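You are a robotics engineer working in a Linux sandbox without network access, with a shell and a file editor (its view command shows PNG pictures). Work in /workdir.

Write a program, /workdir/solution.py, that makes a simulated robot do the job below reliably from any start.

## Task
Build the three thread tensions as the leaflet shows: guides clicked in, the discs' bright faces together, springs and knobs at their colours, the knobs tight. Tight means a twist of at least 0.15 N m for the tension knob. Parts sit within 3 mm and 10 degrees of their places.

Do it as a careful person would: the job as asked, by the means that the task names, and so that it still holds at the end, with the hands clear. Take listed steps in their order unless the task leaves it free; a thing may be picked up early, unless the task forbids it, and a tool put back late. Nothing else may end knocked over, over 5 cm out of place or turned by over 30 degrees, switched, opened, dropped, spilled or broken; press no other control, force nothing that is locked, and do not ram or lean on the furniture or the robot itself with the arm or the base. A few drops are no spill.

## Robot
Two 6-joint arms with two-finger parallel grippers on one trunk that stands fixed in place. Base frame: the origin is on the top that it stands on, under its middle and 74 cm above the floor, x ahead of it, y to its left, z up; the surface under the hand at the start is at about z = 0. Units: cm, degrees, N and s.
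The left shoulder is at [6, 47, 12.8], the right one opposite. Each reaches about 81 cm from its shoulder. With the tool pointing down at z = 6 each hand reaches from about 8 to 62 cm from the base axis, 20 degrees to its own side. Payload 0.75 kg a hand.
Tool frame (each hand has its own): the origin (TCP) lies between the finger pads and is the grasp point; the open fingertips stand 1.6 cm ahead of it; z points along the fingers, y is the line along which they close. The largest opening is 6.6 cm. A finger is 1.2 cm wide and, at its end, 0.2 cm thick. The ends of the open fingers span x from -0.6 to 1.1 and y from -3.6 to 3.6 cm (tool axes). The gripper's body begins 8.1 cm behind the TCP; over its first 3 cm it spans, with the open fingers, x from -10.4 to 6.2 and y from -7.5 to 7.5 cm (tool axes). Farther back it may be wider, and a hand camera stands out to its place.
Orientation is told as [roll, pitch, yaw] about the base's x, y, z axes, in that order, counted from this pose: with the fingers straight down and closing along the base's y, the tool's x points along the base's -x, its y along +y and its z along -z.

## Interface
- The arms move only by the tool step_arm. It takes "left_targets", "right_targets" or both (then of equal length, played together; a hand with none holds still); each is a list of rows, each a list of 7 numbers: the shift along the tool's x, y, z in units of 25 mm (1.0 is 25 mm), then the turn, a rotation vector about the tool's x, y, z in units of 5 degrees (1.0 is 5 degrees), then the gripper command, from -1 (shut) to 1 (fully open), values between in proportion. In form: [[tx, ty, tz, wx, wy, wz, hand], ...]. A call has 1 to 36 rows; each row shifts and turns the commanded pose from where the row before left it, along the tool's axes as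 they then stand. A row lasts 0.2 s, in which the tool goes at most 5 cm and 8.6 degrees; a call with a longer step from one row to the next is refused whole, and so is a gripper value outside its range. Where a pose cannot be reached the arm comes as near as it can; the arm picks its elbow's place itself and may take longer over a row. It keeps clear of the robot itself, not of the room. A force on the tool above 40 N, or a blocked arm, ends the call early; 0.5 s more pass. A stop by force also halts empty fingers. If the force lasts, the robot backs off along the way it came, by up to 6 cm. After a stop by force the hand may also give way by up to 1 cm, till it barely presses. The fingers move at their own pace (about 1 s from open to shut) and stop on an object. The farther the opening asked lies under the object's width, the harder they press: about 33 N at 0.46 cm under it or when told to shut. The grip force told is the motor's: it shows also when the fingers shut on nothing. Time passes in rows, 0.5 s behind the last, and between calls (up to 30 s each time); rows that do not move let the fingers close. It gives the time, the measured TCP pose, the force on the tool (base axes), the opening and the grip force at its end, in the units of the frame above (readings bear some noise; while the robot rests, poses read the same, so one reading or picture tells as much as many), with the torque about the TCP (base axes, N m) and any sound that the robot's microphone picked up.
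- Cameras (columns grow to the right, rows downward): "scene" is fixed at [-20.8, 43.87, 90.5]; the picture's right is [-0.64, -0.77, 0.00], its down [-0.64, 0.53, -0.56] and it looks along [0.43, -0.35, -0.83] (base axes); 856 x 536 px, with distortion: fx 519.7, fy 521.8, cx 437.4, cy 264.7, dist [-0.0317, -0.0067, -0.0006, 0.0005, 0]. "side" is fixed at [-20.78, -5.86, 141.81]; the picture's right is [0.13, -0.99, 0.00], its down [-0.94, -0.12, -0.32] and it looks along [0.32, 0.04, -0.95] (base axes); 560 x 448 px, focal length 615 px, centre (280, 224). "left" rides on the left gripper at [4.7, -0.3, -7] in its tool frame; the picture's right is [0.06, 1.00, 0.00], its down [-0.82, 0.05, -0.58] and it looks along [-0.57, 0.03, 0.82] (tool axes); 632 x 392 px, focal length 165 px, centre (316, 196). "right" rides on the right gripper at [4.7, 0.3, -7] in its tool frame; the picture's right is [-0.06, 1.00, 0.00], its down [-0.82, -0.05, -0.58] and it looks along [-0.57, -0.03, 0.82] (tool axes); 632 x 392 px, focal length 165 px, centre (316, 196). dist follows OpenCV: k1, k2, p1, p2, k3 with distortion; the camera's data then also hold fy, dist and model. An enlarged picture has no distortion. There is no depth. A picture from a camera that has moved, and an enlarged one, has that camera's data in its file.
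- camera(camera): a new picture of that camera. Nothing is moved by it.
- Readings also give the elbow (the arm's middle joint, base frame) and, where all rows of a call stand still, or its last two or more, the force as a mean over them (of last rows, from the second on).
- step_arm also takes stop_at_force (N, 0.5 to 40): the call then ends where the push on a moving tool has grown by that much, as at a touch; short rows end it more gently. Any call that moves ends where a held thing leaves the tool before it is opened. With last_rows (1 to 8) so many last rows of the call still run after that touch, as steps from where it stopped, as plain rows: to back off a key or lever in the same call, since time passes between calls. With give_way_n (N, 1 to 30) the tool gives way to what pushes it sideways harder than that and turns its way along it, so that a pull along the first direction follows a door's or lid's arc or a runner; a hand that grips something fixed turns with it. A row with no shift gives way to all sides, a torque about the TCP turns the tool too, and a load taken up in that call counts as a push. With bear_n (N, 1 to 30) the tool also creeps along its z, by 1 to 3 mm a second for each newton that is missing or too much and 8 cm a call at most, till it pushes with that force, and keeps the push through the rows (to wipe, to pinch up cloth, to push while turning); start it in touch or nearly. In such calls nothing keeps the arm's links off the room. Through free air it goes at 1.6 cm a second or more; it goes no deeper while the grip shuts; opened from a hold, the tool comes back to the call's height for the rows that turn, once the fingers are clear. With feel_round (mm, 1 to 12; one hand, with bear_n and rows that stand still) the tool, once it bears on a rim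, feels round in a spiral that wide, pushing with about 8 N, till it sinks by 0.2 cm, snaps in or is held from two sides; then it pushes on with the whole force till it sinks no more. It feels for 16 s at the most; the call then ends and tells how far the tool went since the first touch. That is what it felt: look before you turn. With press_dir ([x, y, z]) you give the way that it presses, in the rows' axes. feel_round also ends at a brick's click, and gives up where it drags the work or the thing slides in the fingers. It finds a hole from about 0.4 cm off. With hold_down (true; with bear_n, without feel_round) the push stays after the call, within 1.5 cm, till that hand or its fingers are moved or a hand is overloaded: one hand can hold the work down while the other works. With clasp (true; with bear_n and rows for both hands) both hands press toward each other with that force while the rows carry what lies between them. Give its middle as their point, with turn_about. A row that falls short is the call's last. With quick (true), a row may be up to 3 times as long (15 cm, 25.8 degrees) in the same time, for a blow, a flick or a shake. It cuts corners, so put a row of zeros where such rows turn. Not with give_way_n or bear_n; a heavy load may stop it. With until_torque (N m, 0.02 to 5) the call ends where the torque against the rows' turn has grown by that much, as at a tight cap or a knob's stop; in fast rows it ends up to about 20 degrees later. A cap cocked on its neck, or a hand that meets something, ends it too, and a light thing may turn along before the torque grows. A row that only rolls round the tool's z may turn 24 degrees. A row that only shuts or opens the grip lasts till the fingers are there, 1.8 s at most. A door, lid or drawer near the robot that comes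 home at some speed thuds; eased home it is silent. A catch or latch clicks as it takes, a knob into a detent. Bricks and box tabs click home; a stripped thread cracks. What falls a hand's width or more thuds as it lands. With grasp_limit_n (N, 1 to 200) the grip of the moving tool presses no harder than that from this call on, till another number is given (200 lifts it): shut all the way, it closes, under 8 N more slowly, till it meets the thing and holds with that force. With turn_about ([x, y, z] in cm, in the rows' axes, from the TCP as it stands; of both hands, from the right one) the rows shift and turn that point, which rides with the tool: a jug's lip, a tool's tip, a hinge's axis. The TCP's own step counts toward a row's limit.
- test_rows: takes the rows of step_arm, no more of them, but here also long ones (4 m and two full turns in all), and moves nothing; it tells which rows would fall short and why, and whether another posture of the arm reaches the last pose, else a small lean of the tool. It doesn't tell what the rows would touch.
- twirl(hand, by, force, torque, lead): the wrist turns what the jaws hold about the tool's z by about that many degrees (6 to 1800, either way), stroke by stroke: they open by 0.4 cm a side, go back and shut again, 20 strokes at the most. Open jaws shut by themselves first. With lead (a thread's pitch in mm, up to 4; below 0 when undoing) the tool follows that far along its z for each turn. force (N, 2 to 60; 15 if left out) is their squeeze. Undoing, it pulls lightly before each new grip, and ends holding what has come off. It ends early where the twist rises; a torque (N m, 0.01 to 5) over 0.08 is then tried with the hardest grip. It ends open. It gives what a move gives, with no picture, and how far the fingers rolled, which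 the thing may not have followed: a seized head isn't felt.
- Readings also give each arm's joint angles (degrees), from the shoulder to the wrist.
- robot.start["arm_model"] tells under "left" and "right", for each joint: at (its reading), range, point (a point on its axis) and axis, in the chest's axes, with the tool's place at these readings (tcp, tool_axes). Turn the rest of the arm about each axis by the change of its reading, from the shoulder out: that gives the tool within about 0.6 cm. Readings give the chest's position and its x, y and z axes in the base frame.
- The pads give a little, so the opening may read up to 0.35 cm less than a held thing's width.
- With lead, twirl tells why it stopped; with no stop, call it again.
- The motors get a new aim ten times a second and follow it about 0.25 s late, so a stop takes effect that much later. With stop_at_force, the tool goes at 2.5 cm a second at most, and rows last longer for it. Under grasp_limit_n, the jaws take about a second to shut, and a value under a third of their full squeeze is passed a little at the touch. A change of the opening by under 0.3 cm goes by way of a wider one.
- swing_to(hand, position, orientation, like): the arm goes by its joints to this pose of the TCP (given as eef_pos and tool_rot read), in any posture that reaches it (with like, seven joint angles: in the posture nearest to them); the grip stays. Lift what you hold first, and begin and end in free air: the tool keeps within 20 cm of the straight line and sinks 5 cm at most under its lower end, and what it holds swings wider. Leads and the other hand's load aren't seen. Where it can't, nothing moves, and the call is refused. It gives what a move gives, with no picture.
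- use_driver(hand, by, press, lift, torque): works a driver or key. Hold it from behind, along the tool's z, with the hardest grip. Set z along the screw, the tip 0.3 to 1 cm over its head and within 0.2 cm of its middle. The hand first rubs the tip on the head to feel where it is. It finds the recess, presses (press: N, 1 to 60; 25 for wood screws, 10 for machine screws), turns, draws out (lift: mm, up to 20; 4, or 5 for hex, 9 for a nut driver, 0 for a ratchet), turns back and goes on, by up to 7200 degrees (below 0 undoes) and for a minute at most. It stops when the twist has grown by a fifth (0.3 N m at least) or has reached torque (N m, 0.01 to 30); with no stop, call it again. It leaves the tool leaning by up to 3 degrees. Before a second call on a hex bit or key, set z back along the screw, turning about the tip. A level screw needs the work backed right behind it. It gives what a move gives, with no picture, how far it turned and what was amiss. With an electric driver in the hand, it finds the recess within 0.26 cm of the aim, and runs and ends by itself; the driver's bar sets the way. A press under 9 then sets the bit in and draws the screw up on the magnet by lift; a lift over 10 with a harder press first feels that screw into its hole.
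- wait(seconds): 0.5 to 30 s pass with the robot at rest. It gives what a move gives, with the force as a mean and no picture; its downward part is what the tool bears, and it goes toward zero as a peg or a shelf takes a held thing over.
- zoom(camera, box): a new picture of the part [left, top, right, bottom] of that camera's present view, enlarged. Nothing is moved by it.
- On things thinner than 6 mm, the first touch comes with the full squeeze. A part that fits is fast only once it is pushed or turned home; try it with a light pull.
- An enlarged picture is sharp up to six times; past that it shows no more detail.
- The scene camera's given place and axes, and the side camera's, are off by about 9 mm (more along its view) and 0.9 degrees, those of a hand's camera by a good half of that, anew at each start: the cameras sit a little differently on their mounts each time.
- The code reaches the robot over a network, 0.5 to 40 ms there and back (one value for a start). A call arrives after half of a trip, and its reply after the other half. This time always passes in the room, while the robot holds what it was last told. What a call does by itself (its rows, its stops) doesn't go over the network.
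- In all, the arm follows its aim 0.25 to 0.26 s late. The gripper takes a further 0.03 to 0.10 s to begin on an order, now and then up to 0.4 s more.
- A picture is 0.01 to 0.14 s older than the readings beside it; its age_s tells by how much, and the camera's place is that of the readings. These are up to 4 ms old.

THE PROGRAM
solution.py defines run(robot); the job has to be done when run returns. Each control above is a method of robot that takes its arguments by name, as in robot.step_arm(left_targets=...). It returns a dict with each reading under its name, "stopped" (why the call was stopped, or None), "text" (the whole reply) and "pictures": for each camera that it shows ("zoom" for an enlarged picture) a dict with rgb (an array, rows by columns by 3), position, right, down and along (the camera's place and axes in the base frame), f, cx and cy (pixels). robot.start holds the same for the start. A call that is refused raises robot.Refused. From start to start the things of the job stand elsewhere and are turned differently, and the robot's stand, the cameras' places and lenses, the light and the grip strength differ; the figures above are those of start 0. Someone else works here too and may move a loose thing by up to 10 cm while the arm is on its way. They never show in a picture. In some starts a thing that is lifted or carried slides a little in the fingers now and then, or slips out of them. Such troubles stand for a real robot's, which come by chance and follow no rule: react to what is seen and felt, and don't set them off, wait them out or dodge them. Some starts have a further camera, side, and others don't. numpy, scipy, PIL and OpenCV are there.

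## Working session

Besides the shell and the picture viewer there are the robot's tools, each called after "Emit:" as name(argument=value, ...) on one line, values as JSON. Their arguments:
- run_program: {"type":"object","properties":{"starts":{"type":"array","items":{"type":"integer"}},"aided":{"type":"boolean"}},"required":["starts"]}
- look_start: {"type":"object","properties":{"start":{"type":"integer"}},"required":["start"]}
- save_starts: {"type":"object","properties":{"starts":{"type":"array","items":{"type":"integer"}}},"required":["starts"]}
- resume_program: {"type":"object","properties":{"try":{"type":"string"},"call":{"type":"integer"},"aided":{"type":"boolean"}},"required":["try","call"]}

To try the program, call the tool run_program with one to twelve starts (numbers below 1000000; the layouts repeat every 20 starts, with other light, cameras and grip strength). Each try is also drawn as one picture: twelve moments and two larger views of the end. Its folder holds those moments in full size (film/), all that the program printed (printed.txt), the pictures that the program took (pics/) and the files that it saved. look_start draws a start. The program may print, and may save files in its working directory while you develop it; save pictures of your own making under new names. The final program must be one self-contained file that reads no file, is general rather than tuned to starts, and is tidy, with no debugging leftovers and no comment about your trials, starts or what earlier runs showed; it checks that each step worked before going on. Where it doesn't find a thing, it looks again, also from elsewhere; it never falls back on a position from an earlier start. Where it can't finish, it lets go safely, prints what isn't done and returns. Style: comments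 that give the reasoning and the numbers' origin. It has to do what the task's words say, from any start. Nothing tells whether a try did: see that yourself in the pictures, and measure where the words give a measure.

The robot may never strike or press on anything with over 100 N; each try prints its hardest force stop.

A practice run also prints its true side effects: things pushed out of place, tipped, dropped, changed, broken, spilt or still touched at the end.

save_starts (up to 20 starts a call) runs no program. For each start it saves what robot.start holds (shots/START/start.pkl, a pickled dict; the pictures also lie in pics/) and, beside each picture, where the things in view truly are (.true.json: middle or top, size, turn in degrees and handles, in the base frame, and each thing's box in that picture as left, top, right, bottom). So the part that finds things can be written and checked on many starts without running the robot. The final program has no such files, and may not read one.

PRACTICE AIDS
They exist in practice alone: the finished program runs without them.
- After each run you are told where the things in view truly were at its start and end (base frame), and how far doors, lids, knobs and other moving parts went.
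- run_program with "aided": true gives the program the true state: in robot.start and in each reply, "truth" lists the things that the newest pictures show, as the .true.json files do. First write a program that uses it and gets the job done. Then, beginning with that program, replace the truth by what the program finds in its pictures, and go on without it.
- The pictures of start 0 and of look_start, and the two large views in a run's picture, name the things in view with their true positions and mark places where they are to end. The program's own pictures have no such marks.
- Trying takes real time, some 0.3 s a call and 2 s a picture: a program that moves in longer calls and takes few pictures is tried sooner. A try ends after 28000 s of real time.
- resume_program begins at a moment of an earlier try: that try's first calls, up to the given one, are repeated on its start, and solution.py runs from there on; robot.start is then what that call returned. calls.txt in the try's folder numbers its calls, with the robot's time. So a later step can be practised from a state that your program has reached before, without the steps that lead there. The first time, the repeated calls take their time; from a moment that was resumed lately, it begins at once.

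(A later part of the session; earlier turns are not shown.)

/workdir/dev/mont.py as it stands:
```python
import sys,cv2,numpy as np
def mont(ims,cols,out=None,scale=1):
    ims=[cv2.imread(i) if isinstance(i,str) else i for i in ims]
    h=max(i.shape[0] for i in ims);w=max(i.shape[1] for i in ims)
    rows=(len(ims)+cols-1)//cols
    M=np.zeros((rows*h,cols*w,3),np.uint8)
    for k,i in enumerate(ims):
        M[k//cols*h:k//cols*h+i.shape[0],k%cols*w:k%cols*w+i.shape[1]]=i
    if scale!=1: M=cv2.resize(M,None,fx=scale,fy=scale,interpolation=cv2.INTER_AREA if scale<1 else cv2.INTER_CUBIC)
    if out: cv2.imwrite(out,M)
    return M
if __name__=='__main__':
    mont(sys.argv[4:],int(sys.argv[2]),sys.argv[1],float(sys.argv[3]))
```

View /workdir/view/m1.jpg

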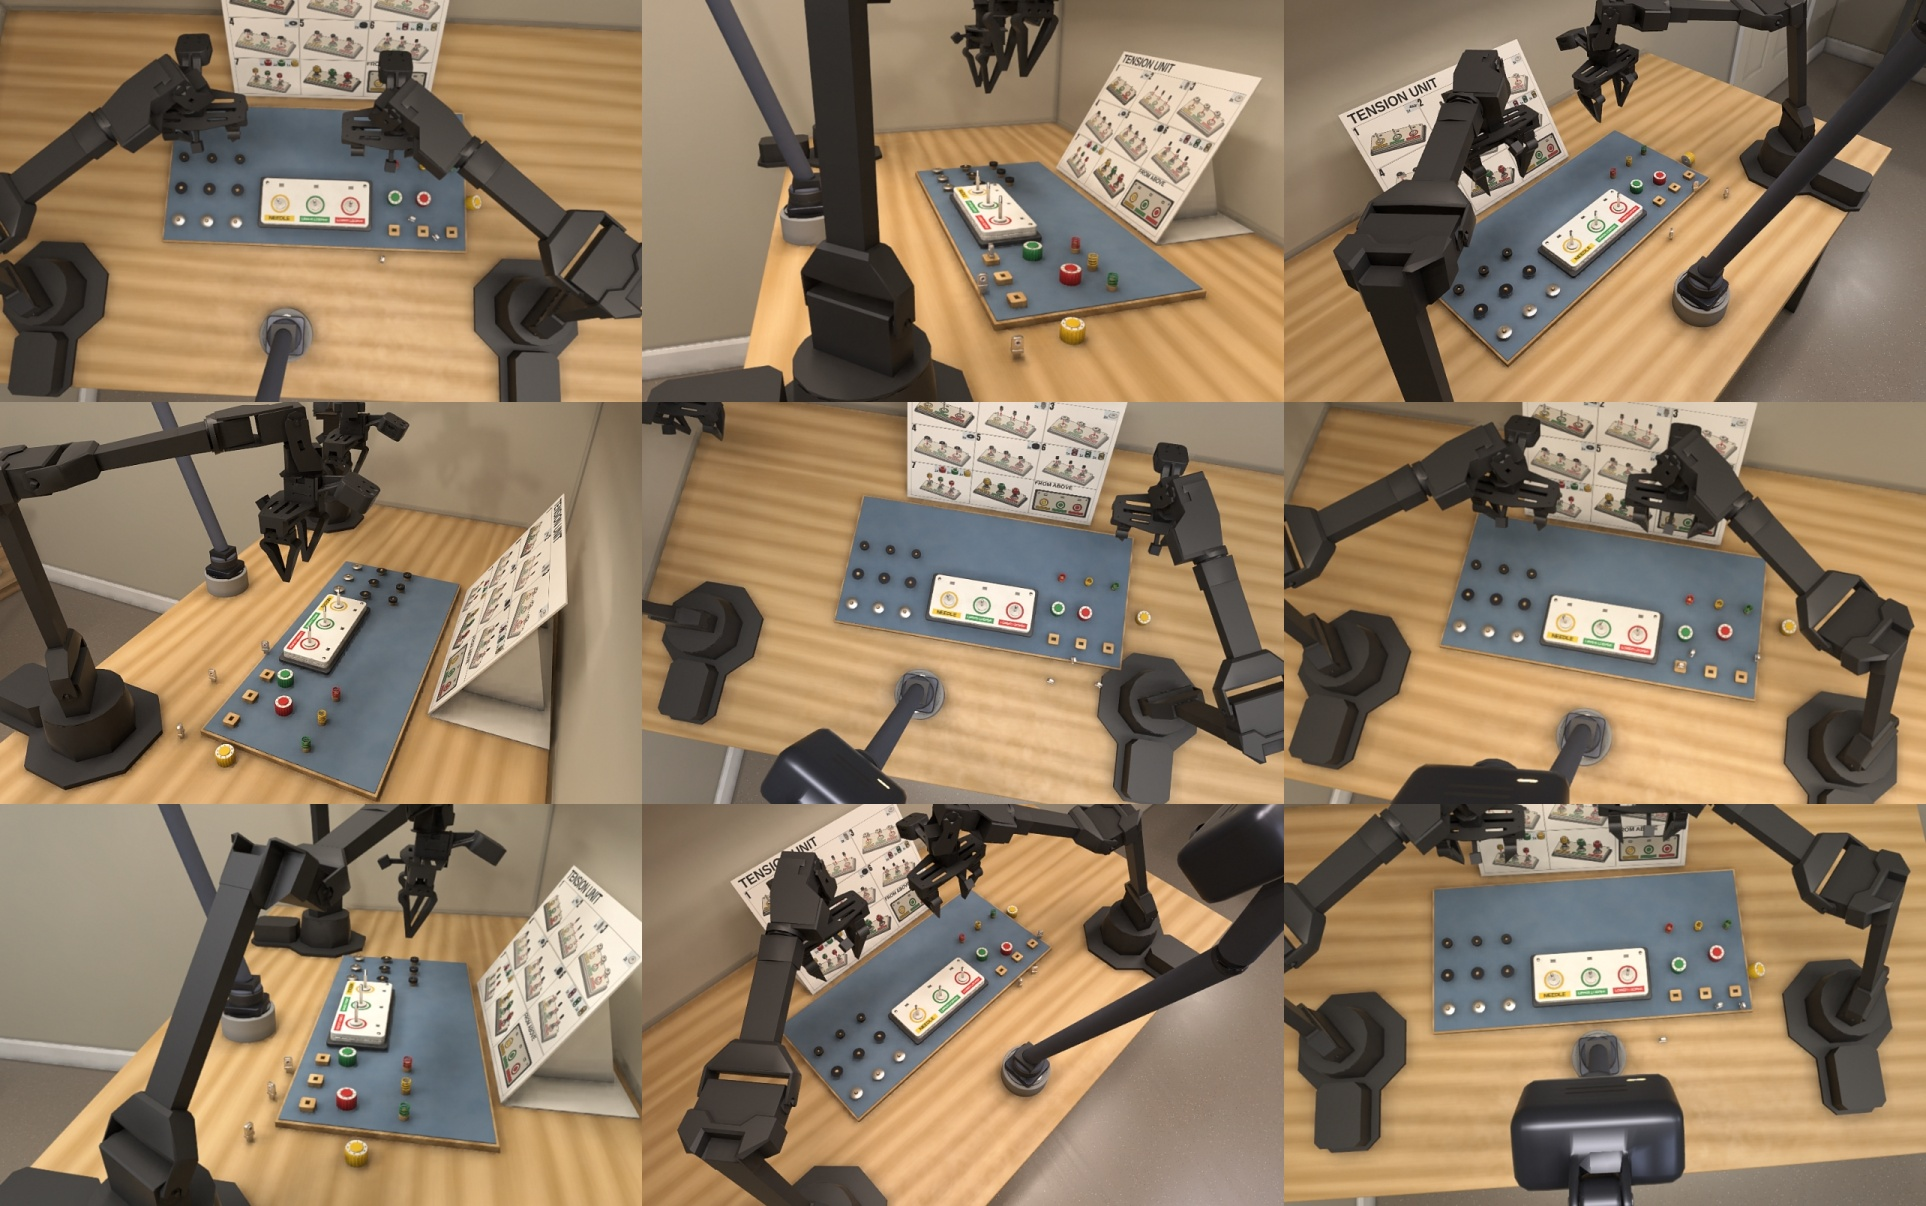

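```bash
cd /workdir; python3 - <<'E'
import json,pickle,glob
for s in range(20):
    T={}
    for f in glob.glob(f'shots/{s}/pics/*.true.json'):
        for t in json.load(open(f))['things']:
            T[(t['name'],tuple(t['centre']))]=t
    sp=sorted([k[1] for k in T if k[0]=='tension spring'])
    print(s,'springs',sp[0],sp[-1], len(T))
    for k in sorted(T):
        if k[0] in('tension knob','thread guide') or k[0] not in ('tension disc','spring seat','tension spring'): print('   ',k,T[k]['yaw'],T[k]['tilt'],T[k]['foot_top_z'])
E
cat > solution.py <<'E'
import numpy as np, cv2, pickle
def run(robot):
    print(robot.start.get('truth'))
    print([a for a in dir(robot) if not a.startswith('_')])
    for cam,box in [('side',[170,20,370,170]),('side',[175,25,275,105]),('side',[265,40,365,120]),('side',[175,85,275,165]),('side',[265,90,365,170]),('scene',[210,30,460,270]),('scene',[370,225,510,335]),('scene',[450,170,590,290]),('scene',[270,285,410,400])]:
        r=robot.zoom(camera=cam,box=box)
        p=r['pictures']['zoom']
        print({k:v for k,v in p.items() if k!='rgb'},p['rgb'].shape, r['text'], list(r))
E
```

```text
0 springs (29.5, -17.1, 2.9) (29.5, -5.5, 2.9) 16
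    ('tension knob', (21.9, -19.0, 2.4)) -153.0 0 [1.3, 3.5]
    ('tension knob', (22.5, -5.5, 2.4)) -90.0 0 [1.3, 3.5]
    ('thread guide', (7.3, -9.4, 1.5)) -102.0 0 [0.0, 2.9]
    ('thread guide', (19.1, -14.6, 2.8)) -72.0 0 [1.3, 4.2]
1 springs (34.5, -32.1, 2.9) (34.5, -20.5, 2.9) 16
    ('tension knob', (27.3, -36.7, 1.8)) -119.0 36 [-0.3, 3.8]
    ('tension knob', (27.5, -20.5, 2.4)) -90.0 0 [1.3, 3.5]
    ('thread guide', (15.1, -18.3, 1.5)) 165.0 0 [0.0, 2.9]
    ('thread guide', (23.3, -23.9, 2.8)) -112.0 0 [1.3, 4.2]
2 springs (39.5, -32.1, 2.9) (39.5, -20.5, 2.9) 16
    ('tension knob', (30.6, -39.1, 1.1)) -24.0 0 [0.0, 2.2]
    ('tension knob', (32.5, -20.5, 2.4)) -90.0 0 [1.3, 3.5]
    ('thread guide', (22.5, -28.4, 2.8)) 175.0 0 [1.3, 4.2]
    ('thread guide', (26.0, -20.5, 2.9)) -90.0 0 [1.5, 4.4]
3 springs (34.5, -27.1, 2.9) (34.5, -15.5, 2.9) 16
    ('tension knob', (24.8, -32.7, 1.5)) -5.0 90 [-0.6, 3.6]
    ('tension knob', (27.5, -15.5, 2.4)) -90.0 0 [1.3, 3.5]
    ('thread guide', (13.4, -9.6, 1.5)) -53.0 0 [0.0, 2.9]
    ('thread guide', (17.3, -24.1, 2.8)) 58.0 0 [1.3, 4.2]
4 springs (39.5, -37.1, 2.9) (39.5, -25.5, 2.9) 16
    ('tension knob', (28.6, -42.9, 1.1)) -138.0 0 [0.0, 2.2]
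    ('tension knob', (29.6, -25.3, 2.4)) 63.0 0 [1.3, 3.5]
    ('thread guide', (16.6, -29.2, 1.5)) 3.0 0 [0.0, 2.9]
    ('thread guide', (22.2, -19.6, 2.8)) -162.0 0 [1.3, 4.2]
5 springs (29.5, -37.1, 2.9) (29.5, -25.5, 2.9) 16
    ('tension knob', (22.5, -25.5, 2.4)) -90.0 0 [1.3, 3.5]
    ('tension knob', (23.9, -44.0, 1.1)) 162.0 0 [0.0, 2.2]
    ('thread guide', (7.3, -26.1, 1.5)) -107.0 0 [0.0, 2.9]
    ('thread guide', (12.2, -30.1, 2.8)) -164.0 0 [1.3, 4.2]
6 springs (29.5, -27.1, 2.9) (29.5, -15.5, 2.9) 16
    ('tension knob', (22.5, -15.5, 2.4)) -90.0 0 [1.3, 3.5]
    ('tension knob', (27.6, -35.5, 1.1)) -114.0 0 [0.0, 2.2]
    ('thread guide', (16.0, -15.5, 2.9)) -90.0 0 [1.5, 4.4]
    ('thread guide', (18.8, -17.3, 2.8)) 153.0 0 [1.3, 4.2]
7 springs (29.5, -22.1, 2.9) (29.5, -10.5, 2.9) 16
    ('tension knob', (19.9, -9.8, 2.4)) 97.0 0 [1.3, 3.5]
    ('tension knob', (23.9, -29.6, 1.1)) 2.0 0 [0.0, 2.2]
    ('thread guide', (9.9, -19.4, 1.5)) 148.0 0 [0.0, 2.9]
    ('thread guide', (10.7, -12.4, 1.5)) -169.0 0 [0.0, 2.9]
8 springs (34.5, -27.1, 2.9) (34.5, -15.5, 2.9) 16
    ('tension knob', (27.5, -15.5, 2.4)) -90.0 0 [1.3, 3.5]
    ('tension knob', (32.2, -32.1, 1.1)) -171.0 0 [0.0, 2.2]
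    ('thread guide', (15.6, -21.6, 1.5)) 46.0 0 [0.0, 2.9]
    ('thread guide', (15.7, -16.6, 1.5)) -40.0 0 [0.0, 2.9]
9 springs (24.5, -27.1, 2.9) (24.5, -15.5, 2.9) 16
    ('tension knob', (15.0, -31.9, 1.7)) 155.0 32 [-0.3, 3.8]
    ('tension knob', (16.8, -16.6, 2.4)) 6.0 0 [1.3, 3.5]
    ('thread guide', (2.7, -12.3, 1.5)) -89.0 0 [0.0, 2.9]
    ('thread guide', (8.3, -23.5, 2.8)) 107.0 0 [1.3, 4.2]
10 springs (34.5, -17.1, 2.9) (34.5, -5.5, 2.9) 16
    ('tension knob', (24.5, -5.8, 2.4)) -79.0 0 [1.3, 3.5]
    ('tension knob', (27.4, -19.4, 2.4)) -26.0 0 [1.3, 3.5]
    ('thread guide', (15.2, -11.8, 1.5)) -62.0 0 [0.0, 2.9]
    ('thread guide', (17.3, -0.5, 2.8)) 50.0 0 [1.3, 4.2]
11 springs (24.5, -22.1, 2.9) (24.5, -10.5, 2.9) 16
    ('tension knob', (17.5, -10.5, 2.4)) -90.0 0 [1.3, 3.5]
    ('tension knob', (19.3, -25.1, 2.4)) 82.0 0 [1.3, 3.5]
    ('thread guide', (3.7, -13.7, 0.4)) 120.0 96 [-0.1, 0.9]
    ('thread guide', (3.7, -12.2, 1.5)) -1.0 0 [0.0, 2.9]
12 springs (24.5, -32.1, 2.9) (24.5, -20.5, 2.9) 16
    ('tension knob', (17.5, -20.5, 2.4)) -90.0 0 [1.3, 3.5]
    ('tension knob', (18.4, -38.3, 1.1)) 26.0 0 [0.0, 2.2]
    ('thread guide', (6.0, -17.4, 1.5)) -157.0 0 [0.0, 2.9]
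    ('thread guide', (12.7, -22.7, 2.8)) -104.0 0 [1.3, 4.2]
13 springs (24.5, -22.1, 2.9) (24.5, -10.5, 2.9) 16
    ('tension knob', (17.2, -9.7, 2.4)) 83.0 0 [1.3, 3.5]
    ('tension knob', (17.5, -22.1, 2.4)) -90.0 0 [1.3, 3.5]
    ('thread guide', (1.1, -10.3, 1.5)) 142.0 0 [0.0, 2.9]
    ('thread guide', (6.3, -14.1, 1.5)) 66.0 0 [0.0, 2.9]
14 springs (29.5, -27.1, 2.9) (29.5, -15.5, 2.9) 16
    ('tension knob', (20.9, -36.2, 1.1)) -64.0 0 [0.0, 2.2]
    ('tension knob', (22.5, -15.5, 2.4)) -90.0 0 [1.3, 3.5]
    ('thread guide', (6.3, -24.6, 1.5)) 12.0 0 [0.0, 2.9]
    ('thread guide', (12.8, -19.1, 2.8)) 162.0 0 [1.3, 4.2]
15 springs (24.5, -27.1, 2.9) (24.5, -15.5, 2.9) 16
    ('tension knob', (17.5, -15.5, 2.4)) -90.0 0 [1.3, 3.5]
    ('tension knob', (22.8, -31.8, 1.8)) 67.0 34 [-0.2, 3.7]
    ('thread guide', (7.8, -15.0, 2.8)) 149.0 0 [1.3, 4.2]
    ('thread guide', (10.0, -18.7, 2.8)) -147.0 0 [1.3, 4.2]
16 springs (39.5, -22.1, 2.9) (39.5, -10.5, 2.9) 16
    ('tension knob', (32.5, -31.9, 1.1)) -99.0 0 [0.0, 2.2]
    ('tension knob', (32.5, -10.5, 2.4)) -90.0 0 [1.3, 3.5]
    ('thread guide', (19.7, -19.9, 1.5)) 165.0 0 [0.0, 2.9]
    ('thread guide', (22.6, -11.9, 2.8)) -135.0 0 [1.3, 4.2]
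17 springs (34.5, -22.1, 2.9) (34.5, -10.5, 2.9) 16
    ('tension knob', (25.6, -8.9, 2.4)) 2.0 0 [1.3, 3.5]
    ('tension knob', (27.5, -22.1, 2.4)) -90.0 0 [1.3, 3.5]
    ('thread guide', (12.2, -10.0, 1.5)) -106.0 0 [0.0, 2.9]
    ('thread guide', (13.3, -16.2, 1.5)) 142.0 0 [0.0, 2.9]
18 springs (34.5, -32.1, 2.9) (34.5, -20.5, 2.9) 16
    ('tension knob', (25.5, -40.5, 1.1)) -120.0 0 [0.0, 2.2]
    ('tension knob', (29.9, -21.1, 2.4)) 150.0 0 [1.3, 3.5]
    ('thread guide', (14.1, -20.4, 0.4)) -116.0 96 [-0.1, 0.9]
    ('thread guide', (15.5, -28.0, 1.5)) 124.0 0 [0.0, 2.9]
19 springs (24.5, -22.1, 2.9) (24.5, -10.5, 2.9) 16
    ('tension knob', (13.1, -28.3, 1.1)) -25.0 0 [0.0, 2.2]
    ('tension knob', (19.5, -10.7, 2.4)) 127.0 0 [1.3, 3.5]
    ('thread guide', (2.7, -12.5, 1.5)) -12.0 0 [0.0, 2.9]
    ('thread guide', (8.7, -17.7, 2.8)) -121.0 0 [1.3, 4.2]
```

Emit:
run_program(starts=[0], aided=true)

```text
start 0: the program ran to its end; ended at 0 s after 9 calls; force stops 0; side effects: none; picture: runs/003_start0/film.png
truly, at the start (base frame, cm): tension disc middle [16.5, 26.5, 2.3], turned -90.0 degrees; tension disc middle [23.0, 26.5, 2.3], turned -90.0 degrees; spring seat middle [29.5, 26.5, 2.5], turned -90.0 degrees; tension spring middle [29.5, -11.3, 2.9], turned -90.0 degrees; tension disc middle [16.5, 32.3, 2.3], turned -90.0 degrees; tension disc middle [23.0, 32.3, 2.3], turned -90.0 degrees; spring seat middle [29.5, 32.3, 2.5], turned -90.0 degrees; tension spring middle [29.5, -17.1, 2.9], turned -90.0 degrees; tension disc middle [16.5, 38.1, 2.3], turned -90.0 degrees; tension disc middle [23.0, 38.1, 2.3], turned -90.0 degrees; spring seat middle [29.5, 38.1, 2.5], turned -90.0 degrees; tension spring middle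 [29.5, -5.5, 2.9], turned -90.0 degrees; tension knob middle [21.9, -19.0, 2.4], turned -153.0 degrees; thread guide middle [7.3, -9.4, 1.5], turned -102.0 degrees; tension knob middle [22.5, -5.5, 2.4], turned -90.0 degrees; thread guide middle [19.1, -14.6, 2.8], turned -72.0 degrees
truly, at the end (base frame, cm): tension disc middle [16.5, 26.5, 2.3], turned -90.0 degrees; tension disc middle [23.0, 26.5, 2.3], turned -90.0 degrees; spring seat middle [29.5, 26.5, 2.5], turned -90.0 degrees; tension spring middle [29.5, -11.3, 2.9], turned -90.0 degrees; tension disc middle [16.5, 32.3, 2.3], turned -90.0 degrees; tension disc middle [23.0, 32.3, 2.3], turned -90.0 degrees; spring seat middle [29.5, 32.3, 2.5], turned -90.0 degrees; tension spring middle [29.5, -17.1, 2.9], turned -90.0 degrees; tension disc middle [16.5, 38.1, 2.3], turned -90.0 degrees; tension disc middle [23.0, 38.1, 2.3], turned -90.0 degrees; spring seat middle [29.5, 38.1, 2.5], turned -90.0 degrees; tension spring middle [29.5, -5.5, 2.9], turned -90.0 degrees; tension knob middle [21.9, -19.0, 2.4], turned -153.0 degrees; thread guide middle [7.3, -9.4, 1.5], turned -102.0 degrees; tension knob middle [22.5, -5.5, 2.4], turned -90.0 degrees; thread guide middle [19.1, -14.6, 2.8], turned -72.0 degrees
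'cx': 84.0, 'cy': 1030.4, 'age_s': 0.045} (448, 560, 3) 5.60 times; it has an f, cx and cy of its own ['stopped', 'text', '5.60 times; it has an f, cx and cy of its own', 'truth', 'pictures']
{'position': array([-20.78,  -5.86, 141.81]), 'right': array([ 0.1259, -0.992 ,  0.    ]), 'down': array([-0.9402, -0.1193, -0.319 ]), 'along': array([ 0.3165,  0.0402, -0.9477]), 'f': 3446.4, 'cx': 588.0, 'cy': 778.4, 'age_s': 0.018} (448, 560, 3) 5.60 times; it has an f, cx and cy of its own ['stopped', 'text', '5.60 times; it has an f, cx and cy of its own', 'truth', 'pictures']
{'position': array([-20.78,  -5.86, 141.81]), 'right': array([ 0.1259, -0.992 ,  0.    ]), 'down': array([-0.9402, -0.1193, -0.319 ]), 'along': array([ 0.3165,  0.0402, -0.9477]), 'f': 3446.4, 'cx': 84.0, 'cy': 750.4, 'age_s': 0.035} (448, 560, 3) 5.60 times; it has an f, cx and cy of its own ['stopped', 'text', '5.60 times; it has an f, cx and cy of its own', 'truth', 'pictures']
{'position': array([-20.8 ,  43.87,  90.5 ]), 'right': array([-0.6371, -0.7708,  0.    ]), 'down': array([-0.6403,  0.5292, -0.5568]), 'along': array([ 0.4292, -0.3547, -0.8306]), 'f': 1150.9, 'cx': 658.1, 'cy': 524.5, 'age_s': 0.038} (537, 856, 3) 2.21 times; it has an f, cx and cy of its own ['stopped', 'text', '2.21 times; it has an f, cx and cy of its own', 'truth', 'pictures']
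{'position': array([-20.8 ,  43.87,  90.5 ]), 'right': array([-0.6371, -0.7708,  0.    ]), 'down': array([-0.6403,  0.5292, -0.5568]), 'along': array([ 0.4292, -0.3547, -0.8306]), 'f': 2542.9, 'cx': 415.1, 'cy': 193.3, 'age_s': 0.021} (537, 856, 3) 4.89 times; it has an f, cx and cy of its own ['stopped', 'text', '4.89 times; it has an f, cx and cy of its own', 'truth', 'pictures']
{'position': array([-20.8 ,  43.87,  90.5 ]), 'right': array([-0.6371, -0.7708,  0.    ]), 'down': array([-0.6403,  0.5292, -0.5568]), 'along': array([ 0.4292, -0.3547, -0.8306]), 'f': 2326.5, 'cx': 57.2, 'cy': 423.3, 'age_s': 0.038} (537, 856, 3) 4.48 times; it has an f, cx and cy of its own ['stopped', 'text', '4.48 times; it has an f, cx and cy of its own', 'truth', 'pictures']
{'position': array([-20.8 ,  43.87,  90.5 ]), 'right': array([-0.6371, -0.7708,  0.    ]), 'down': array([-0.6403,  0.5292, -0.5568]), 'along': array([ 0.4292, -0.3547, -0.8306]), 'f': 2416.4, 'cx': 883.4, 'cy': -94.2, 'age_s': 0.045} (537, 856, 3) 4.65 times; it has an f, cx and cy of its own ['stopped', 'text', '4.65 times; it has an f, cx and cy of its own', 'truth', 'pictures']
```

```bash
cd /workdir; ls -R runs/003_start0; cat runs/003_start0/calls.txt; grep -v "^{'pos" runs/003_start0/printed.txt | cut -c1-600 | tail -3; python3 dev/mont.py view/m1.png 2 1.5 runs/003_start0/pics/00[2-5]*.png; python3 dev/mont.py view/m2.jpg 2 1 runs/003_start0/pics/00[6-9]*.png
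```

```text
runs/003_start0:
calls.txt
film
film.png
pics
printed.txt
solution.py

runs/003_start0/film:
00_0s.png
01_0s.png
02_0s.png
03_0s.png
04_0s.png
05_0s.png
06_0s.png
07_0s.png
08_0s.png
09_0s.png
10_0s.png
11_0s.png

runs/003_start0/pics:
000_left.json
000_left.png
000_right.json
000_right.png
000_scene.json
000_scene.png
000_side.json
000_side.png
001_zoom.json
001_zoom.png
002_zoom.json
002_zoom.png
003_zoom.json
003_zoom.png
004_zoom.json
004_zoom.png
005_zoom.json
005_zoom.png
006_zoom.json
006_zoom.png
007_zoom.json
007_zoom.png
008_zoom.json
008_zoom.png
009_zoom.json
009_zoom.png
1 0.1 s zoom
2 0.1 s zoom
3 0.1 s zoom
4 0.2 s zoom
5 0.2 s zoom
6 0.3 s zoom
7 0.3 s zoom
8 0.4 s zoom
9 0.4 s zoom
[{'name': 'tension disc', 'centre': [16.5, 26.5, 2.3], 'size': [2.6, 2.6, 0.3], 'yaw': -90.0, 'tilt': 0, 'foot_top_z': [2.1, 2.4]}, {'name': 'tension disc', 'centre': [23.0, 26.5, 2.3], 'size': [2.6, 2.6, 0.3], 'yaw': -90.0, 'tilt': 180, 'foot_top_z': [2.1, 2.4]}, {'name': 'spring seat', 'centre': [29.5, 26.5, 2.5], 'size': [2.0, 2.0, 0.8], 'yaw': -90.0, 'tilt': 0, 'foot_top_z': [2.1, 2.9]}, {'name': 'tension spring', 'centre': [29.5, -11.3, 2.9], 'size': [1.4, 1.4, 1.5], 'yaw': -90.0, 'tilt': 0, 'foot_top_z': [2.1, 3.6]}, {'name': 'tension disc', 'centre': [16.5, 32.3, 2.3], 'size': [2.6, 2.6
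['Refused', 'start']
```

View /workdir/view/m1.png

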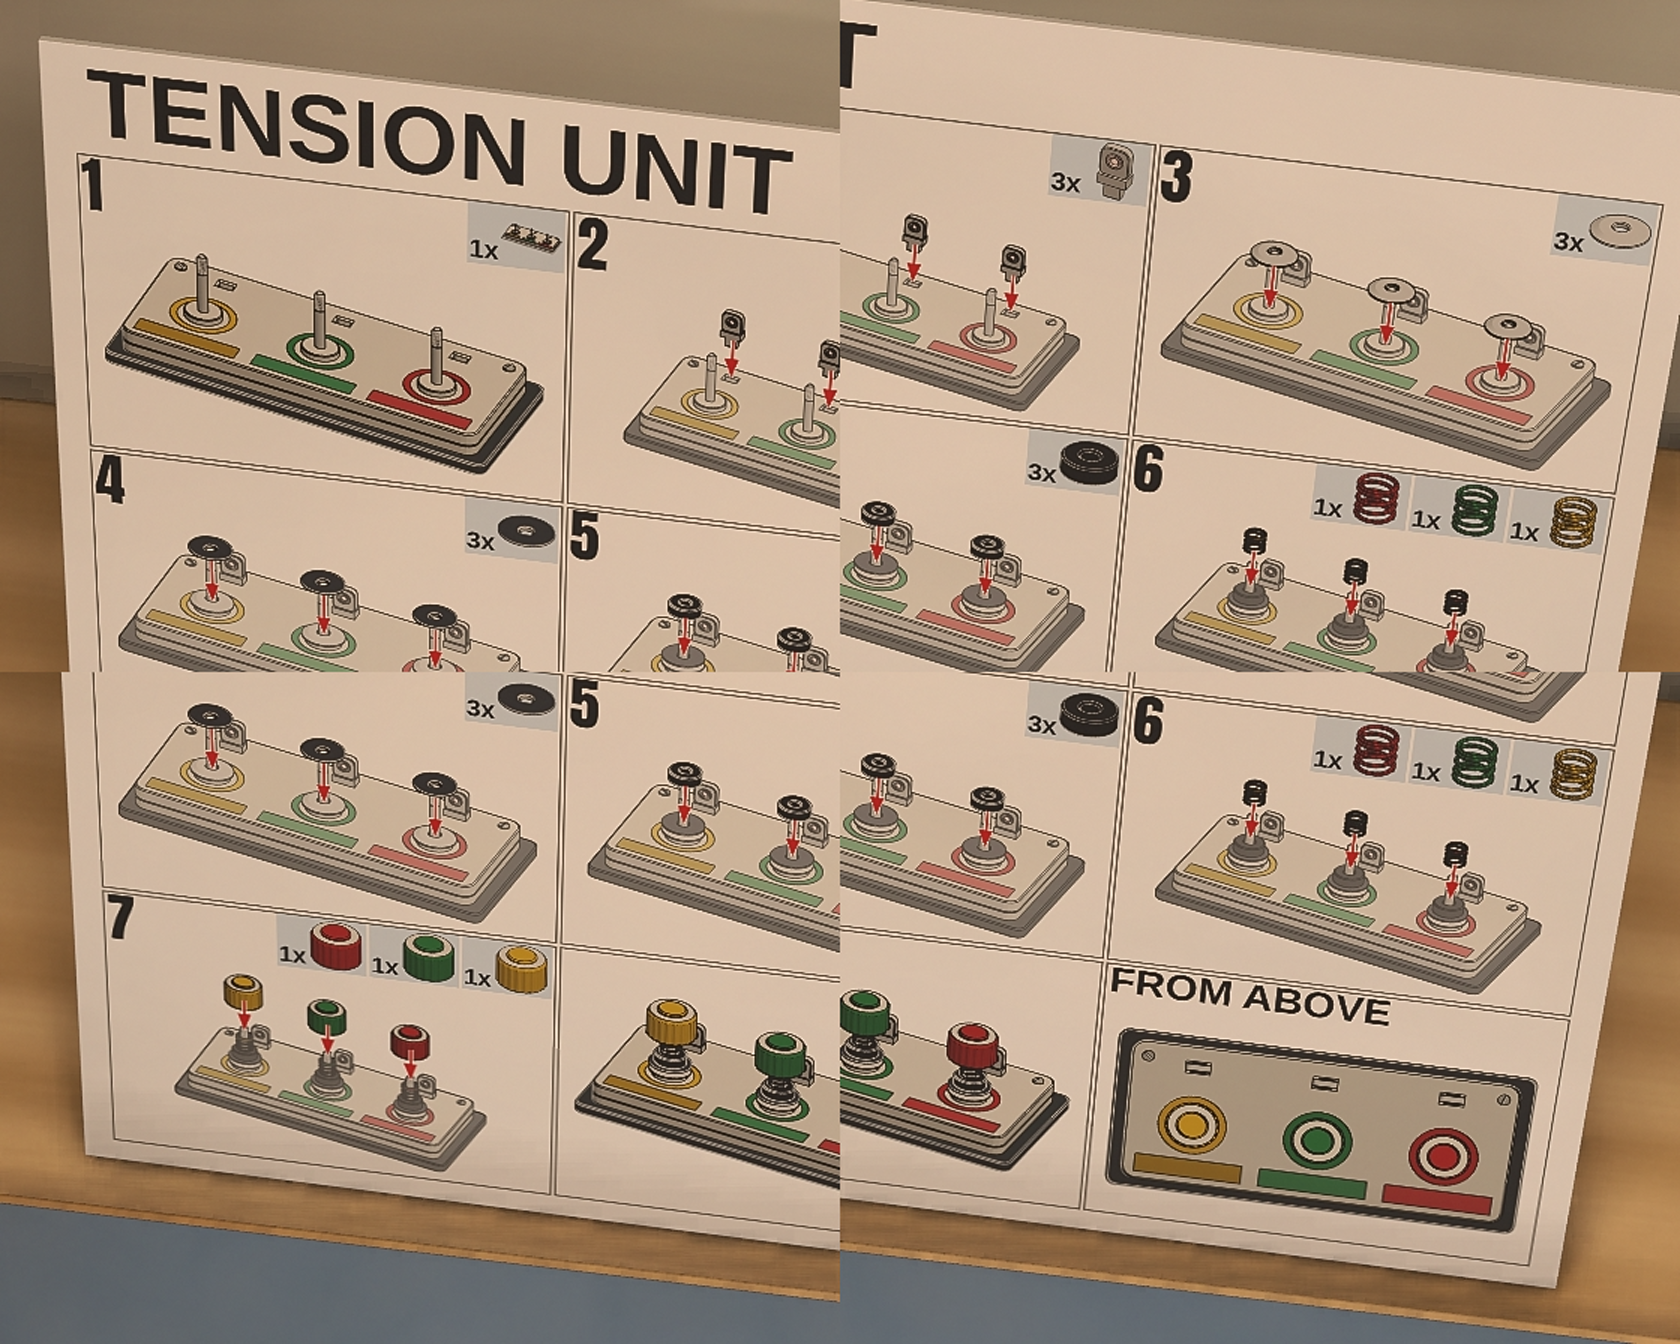

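View /workdir/view/m2.jpg

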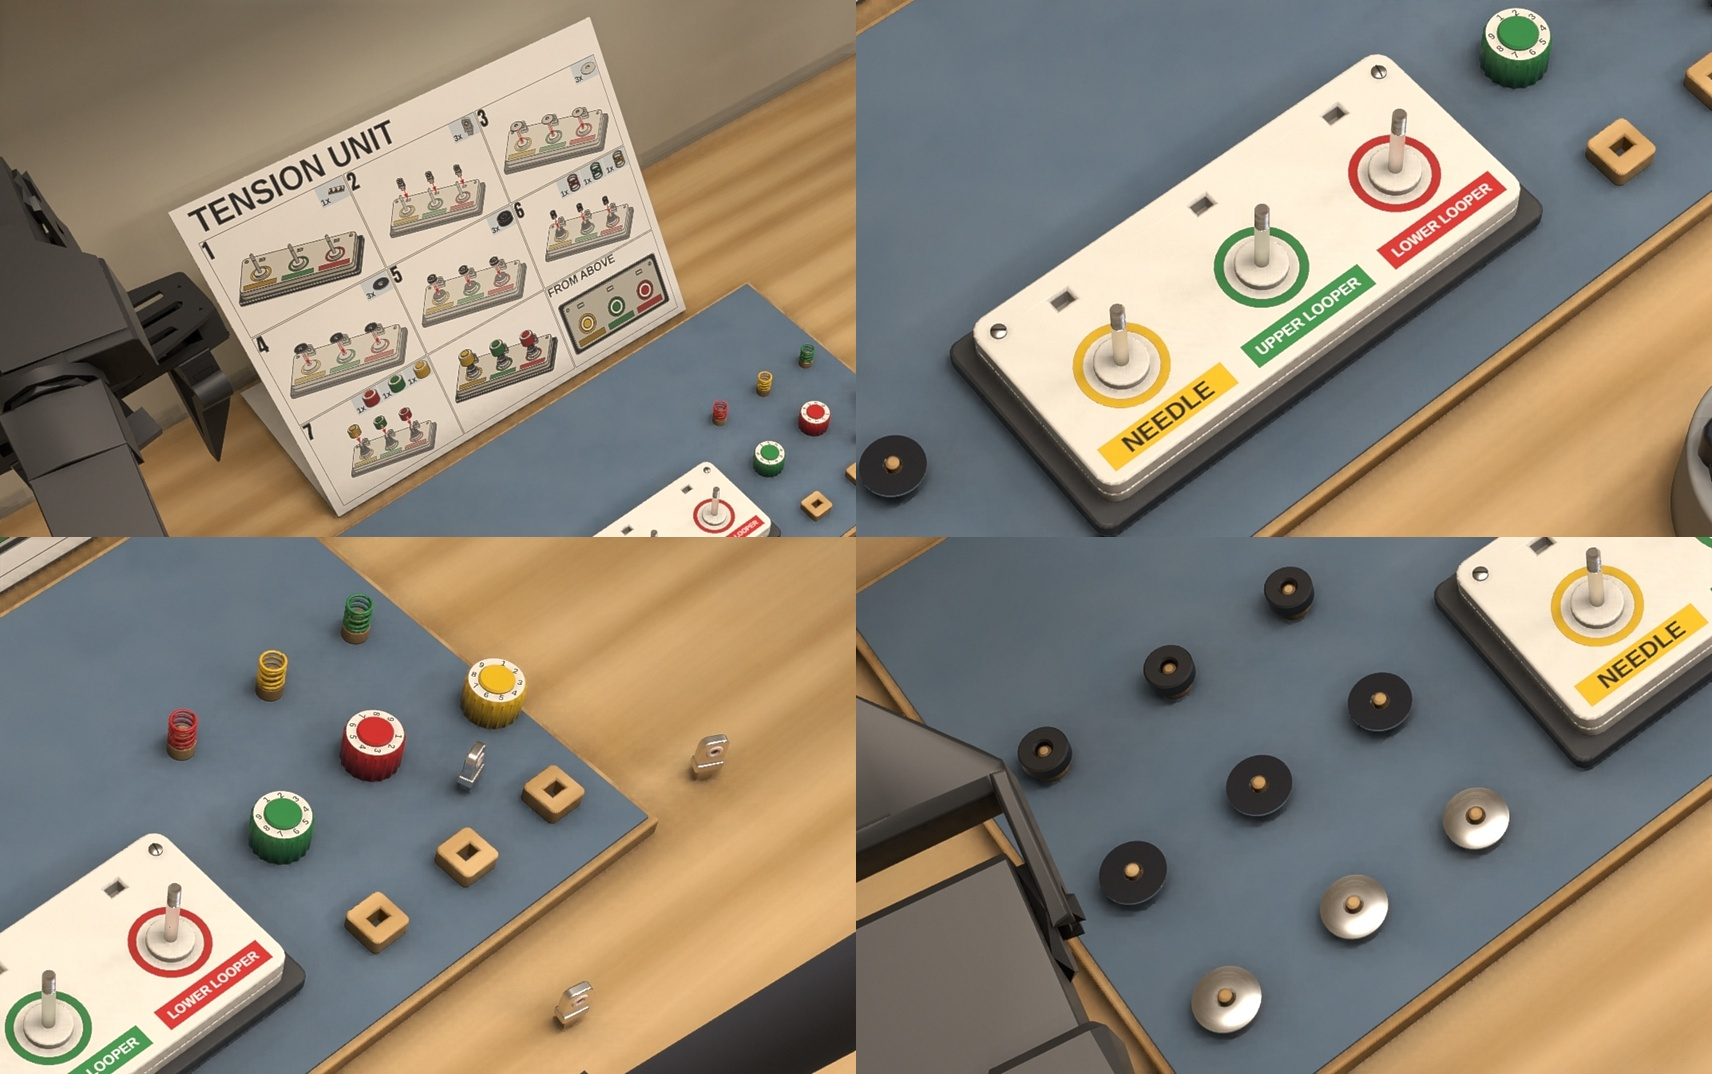

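View /workdir/runs/003_start0/film.png

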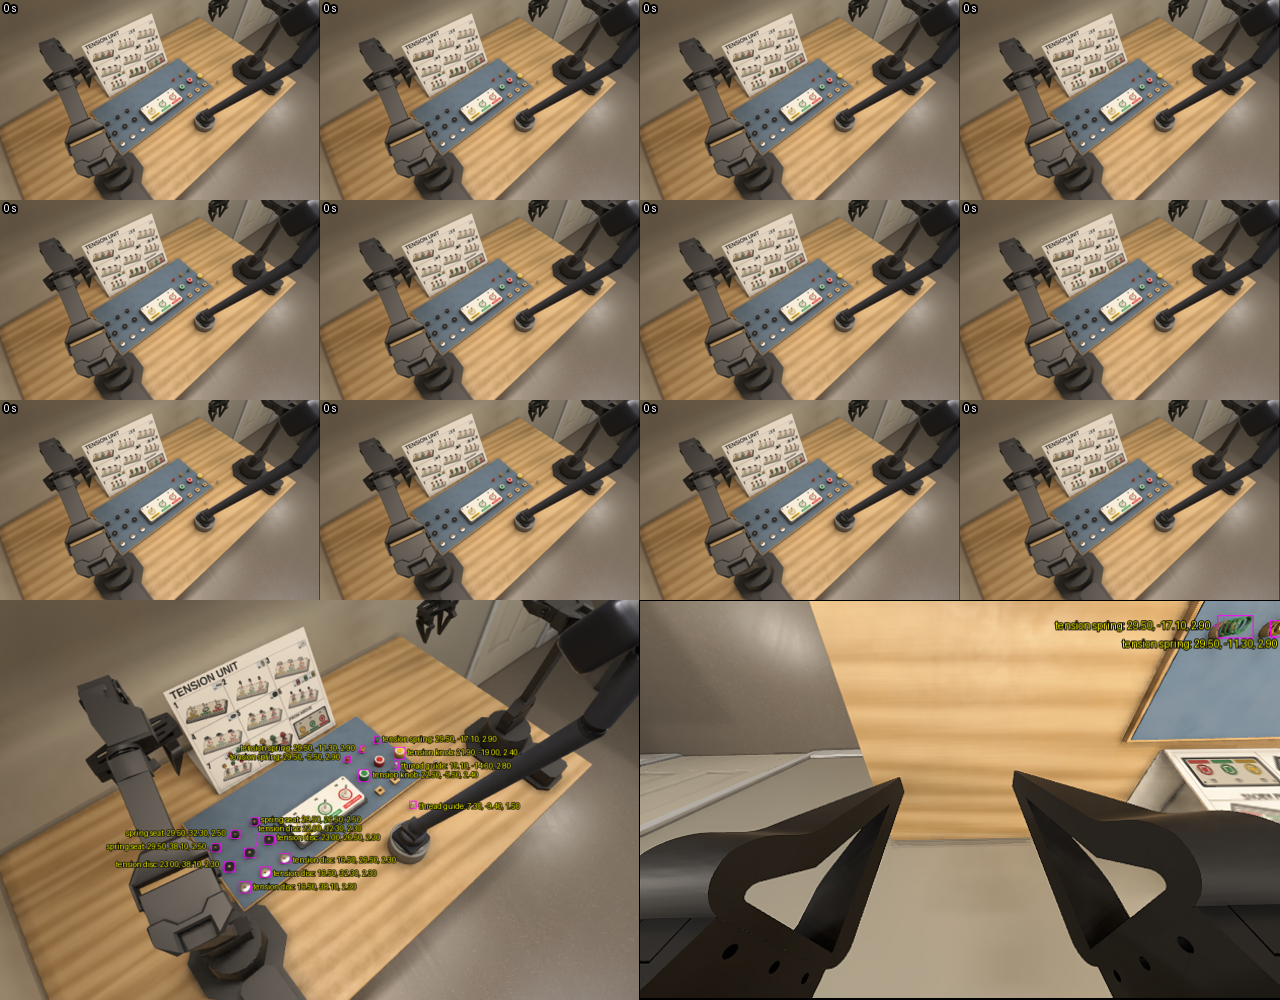

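```bash
cd /workdir; cat > dev/base0.py <<'E'
import numpy as np, cv2, pickle, time
from scipy.spatial.transform import Rotation as Rot
R0=np.diag([-1.,1,-1])
def rpy(r,p,y): return Rot.from_euler('xyz',[r,p,y],degrees=True).as_matrix()@R0
def torpy(R): return Rot.from_matrix(R@R0).as_euler('xyz',degrees=True)
LOG=[]
np.set_printoptions(precision=2,suppress=True,linewidth=200)
class Arm:
    def __init__(s,robot,name):
        s.robot=robot;s.name=name;s.r=robot.start;s.g=1.
        s.p,s.R=s.read()
    def read(s): return np.array(s.r[s.name+'_eef_pos']),rpy(*s.r[s.name+'_tool_rot'])
    def rows(s,p,R,step=2.,ang=6.,g=None,n=None):
        rv=Rot.from_matrix(s.R.T@R).as_rotvec()
        if n is None: n=int(max(1,np.ceil(np.linalg.norm(p-s.p)/step),np.ceil(np.degrees(np.linalg.norm(rv))/ang)))
        out=[];Rc=s.R
        for i in range(n):
            out.append([*(Rc.T@(p-s.p)/n/2.5),*(np.degrees(rv)/n/5),s.g]);Rc=Rc@Rot.from_rotvec(rv/n).as_matrix()
        return [[float(x) for x in r] for r in out]
    def go(s,p=None,R=None,g=None,step=2.,ang=6.,n=None,still=0,tag='',**kw):
        p=s.p if p is None else np.array(p,float);R=s.R if R is None else R
        if g is not None:s.g=g
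        rows=s.rows(p,R,step,ang,n=n)+[[0]*6+[s.g]]*still
        t0=time.time()
        for i in range(0,len(rows),36):
            s.r=s.robot.step_arm(**{s.name+'_targets':rows[i:i+36]},**kw)
        s.p,s.R=p,R
        s.show(tag)
        return s.r
    def show(s,tag=''):
        r=s.r;N=s.name
        mp,mR=s.read()
        extra=[l for l in r['text'].split('\n') if not l.startswith(('left_','right_','chest','t:'))]
        print(tag,N,'t',r['t'],'cmd',s.p,torpy(s.R),'err',mp-s.p,np.degrees(Rot.from_matrix(mR@s.R.T).as_rotvec()),'F',r[N+'_ft_force'],r[N+'_moment'],'o',r[N+'_opening'],r[N+'_grip_force'],'q',r[N+'_joint angles'],r['stopped'],extra)
        LOG.append(dict(kind='move',tag=tag,arm=N,p=s.p,R=s.R,r={k:v for k,v in r.items() if k not in('pictures',)}))
    def pic(s,box=None,tag=''):
        if box is None: r=s.robot.camera(camera=s.name);P=r['pictures'][s.name]
        else: r=s.robot.zoom(camera=s.name,box=box);P=r['pictures']['zoom']
        LOG.append(dict(kind='pic',tag=tag,arm=s.name,P=dict(P),truth=r.get('truth'),r={k:v for k,v in s.r.items() if k not in('pictures',)}))
        return P
def dump(robot):
    for e in LOG:
        if 'P' in e and not isinstance(e['P']['rgb'],bytes): e['P']['rgb']=cv2.imencode('.png',np.ascontiguousarray(e['P']['rgb'][...,::-1]))[1].tobytes()
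    pickle.dump(dict(log=LOG,model=robot.start.get('arm_model')),open('log.pkl','wb'))
E
cat > dev/p1.py <<'E'
def run(robot):
    A=Arm(robot,'right');L=Arm(robot,'left')
    t0=time.time()
    r=A.go();print(r['text'],list(r),list(r['pictures']),time.time()-t0)
    A.go()
    A.go([30,-20,20])
    A.go();A.go()
    A.go([19,4,16]);A.go();A.pic()
    A.go([19,4,11]);A.pic()
    for ax in range(3):
        for sg in (1,-1):
            for k in range(5):
                d=np.zeros(3);d[ax]=0.1*sg
                A.go(A.p+d,tag='small')
    for g in (1,0.5,0,-0.5,-1):
        A.go(g=g,still=4);A.pic();A.pic([237,125,395,223])
    A.go(g=1,still=4)
    for yaw in (30,60,90,135,180):
        A.go([19,4,13],rpy(0,0,yaw));A.pic()
    A.go([19,4,13],rpy(0,0,90))
    A.go([19,4,13],rpy(0,0,0));A.pic()
    A.go([25,-25,20])
    dump(robot)
E
cat dev/base0.py dev/p1.py > solution.py
```

```text
(no output)
```

Emit:
run_program(starts=[0])

```text
start 0: the program ran to its end; ended at 66 s after 70 calls; force stops 0; side effects: none; picture: runs/004_start0/film.png
truly, at the start (base frame, cm): tension disc middle [16.5, 26.5, 2.3], turned -90.0 degrees; tension disc middle [23.0, 26.5, 2.3], turned -90.0 degrees; spring seat middle [29.5, 26.5, 2.5], turned -90.0 degrees; tension spring middle [29.5, -11.3, 2.9], turned -90.0 degrees; tension disc middle [16.5, 32.3, 2.3], turned -90.0 degrees; tension disc middle [23.0, 32.3, 2.3], turned -90.0 degrees; spring seat middle [29.5, 32.3, 2.5], turned -90.0 degrees; tension spring middle [29.5, -17.1, 2.9], turned -90.0 degrees; tension disc middle [16.5, 38.1, 2.3], turned -90.0 degrees; tension disc middle [23.0, 38.1, 2.3], turned -90.0 degrees; spring seat middle [29.5, 38.1, 2.5], turned -90.0 degrees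; tension spring middle [29.5, -5.5, 2.9], turned -90.0 degrees; tension knob middle [21.9, -19.0, 2.4], turned -153.0 degrees; thread guide middle [7.3, -9.4, 1.5], turned -102.0 degrees; tension knob middle [22.5, -5.5, 2.4], turned -90.0 degrees; thread guide middle [19.1, -14.6, 2.8], turned -72.0 degrees
truly, at the end (base frame, cm): tension disc middle [16.5, 26.5, 2.3], turned -90.0 degrees; tension disc middle [23.0, 26.5, 2.3], turned -90.0 degrees; spring seat middle [29.5, 26.5, 2.5], turned -90.0 degrees; tension spring middle [29.5, -11.3, 2.9], turned -90.0 degrees; tension disc middle [16.5, 32.3, 2.3], turned -90.0 degrees; tension disc middle [23.0, 32.3, 2.3], turned -90.0 degrees; spring seat middle [29.5, 32.3, 2.5], turned -90.0 degrees; tension spring middle [29.5, -17.1, 2.9], turned -90.0 degrees; tension disc middle [16.5, 38.1, 2.3], turned -90.0 degrees; tension disc middle [23.0, 38.1, 2.3], turned -90.0 degrees; spring seat middle [29.5, 38.1, 2.5], turned -90.0 degrees; tension spring middle [29.5, -5.5, 2.9], turned -90.0 degrees; tension knob middle [21.9, -19.0, 2.4], turned -153.0 degrees; thread guide middle [7.3, -9.4, 1.5], turned -102.0 degrees; tension knob middle [22.5, -5.5, 2.4], turned -90.0 degrees; thread guide middle [19.1, -14.6, 2.8], turned -72.0 degrees
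.1, 4.7, -1.9] [-0.05, -0.04, 0.03] o 0.0 25.7 q [75.3, 38.6, 0.0, 57.6, 0.1, 86.0, 75.4] None ["right joints allow a turn about the tool's z of: [100.0, -250.0]"]
 right t 45.2 cmd [19.  4. 11.] [-0.1  1.1 -0.2] err [ 0.22 -0.3  -1.62] [-2.   -0.49  0.03] F [0.7, 3.8, -1.3] [-0.06, -0.01, 0.07] o 6.58 0.1 q [75.3, 38.5, 0.0, 57.6, 0.1, 86.0, 75.4] None ["right joints allow a turn about the tool's z of: [100.0, -250.0]"]
 right t 47.2 cmd [19.  4. 13.] [ 0.  0. 30.] err [ 0.37 -0.3  -2.06] [-2.63 -0.22 -0.98] F [1.3, 3.9, -1.5] [-0.02, 0.06, -0.1] o 6.58 0.1 q [75.5, 38.5, 0.0, 54.7, -0.9, 89.3, 46.4] None ["right joints allow a turn about the tool's z of: [130.0, -220.0]"]
 right t 48.7 cmd [19.  4. 13.] [ 0.  0. 60.] err [ 0.38 -0.24 -1.97] [-2.41 -0.55 -0.87] F [1.8, 5.8, -1.6] [-0.04, 0.06, -0.07] o 6.58 0.1 q [75.6, 38.4, 0.0, 54.7, -1.1, 89.1, 16.5] None ["right joints allow a turn about the tool's z of: [160.0, -190.0]"]
 right t 50.3 cmd [19.  4. 13.] [ 0.  0. 90.] err [ 0.4  -0.12 -1.75] [-2.   -0.69 -0.79] F [3.7, 13.0, 1.1] [-0.03, 0.04, -0.11] o 6.58 0.0 q [75.7, 38.3, 0.0, 54.4, -1.2, 89.1, -13.6] None ["right joints allow a turn about the tool's z of: [190.0, -160.0]"]
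 right t 52.5 cmd [19.  4. 13.] [  0.   0. 135.] err [ 0.4  -0.22 -1.78] [-2.27 -0.69 -0.72] F [1.6, 5.2, -0.9] [-0.08, 0.05, -0.11] o 6.58 0.1 q [75.7, 38.3, 0.0, 54.5, -1.3, 89.3, -58.6] None ["right joints allow a turn about the tool's z of: [230.0, -110.0]"]
 right t 54.7 cmd [19.  4. 13.] [  0.   0. 180.] err [ 0.39 -0.12 -1.85] [-2.   -0.69 -0.71] F [3.5, 12.1, 1.1] [-0.06, 0.05, -0.09] o 6.58 0.2 q [75.7, 38.3, 0.0, 54.7, -1.2, 88.8, -103.6] None ["right joints allow a turn about the tool's z of: [280.0, -70.0]"]
 right t 58.4 cmd [19.  4. 13.] [ 0.  0. 90.] err [ 0.32 -0.25 -1.74] [-2.3  -0.6   0.21] F [1.9, 1.7, -1.6] [-0.08, -0.04, 0.11] o 6.58 0.1 q [75.7, 38.2, 0.0, 54.6, -1.2, 89.3, -14.5] None ["right joints allow a turn about the tool's z of: [190.0, -160.0]"]
 right t 61.9 cmd [19.  4. 13.] [0. 0. 0.] err [ 0.29 -0.13 -1.74] [-1.9  -0.61  0.69] F [1.9, 10.8, 1.2] [-0.07, -0.03, 0.1] o 6.58 0.1 q [75.7, 38.1, 0.0, 54.7, -1.0, 88.8, 75.1] None ["right joints allow a turn about the tool's z of: [100.0, -250.0]"]
 right t 65.7 cmd [ 25. -25.  20.] [0. 0. 0.] err [ 0.13  0.29 -0.32] [-0.7 -0.5 -0. ] F [3.7, 5.0, 1.2] [0.01, -0.08, -0.06] o 6.58 0.1 q [49.9, -11.8, 0.0, 109.0, -0.8, 83.1, 50.0] None ["right joints allow a turn about the tool's z of: [120.0, -220.0]"]
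```

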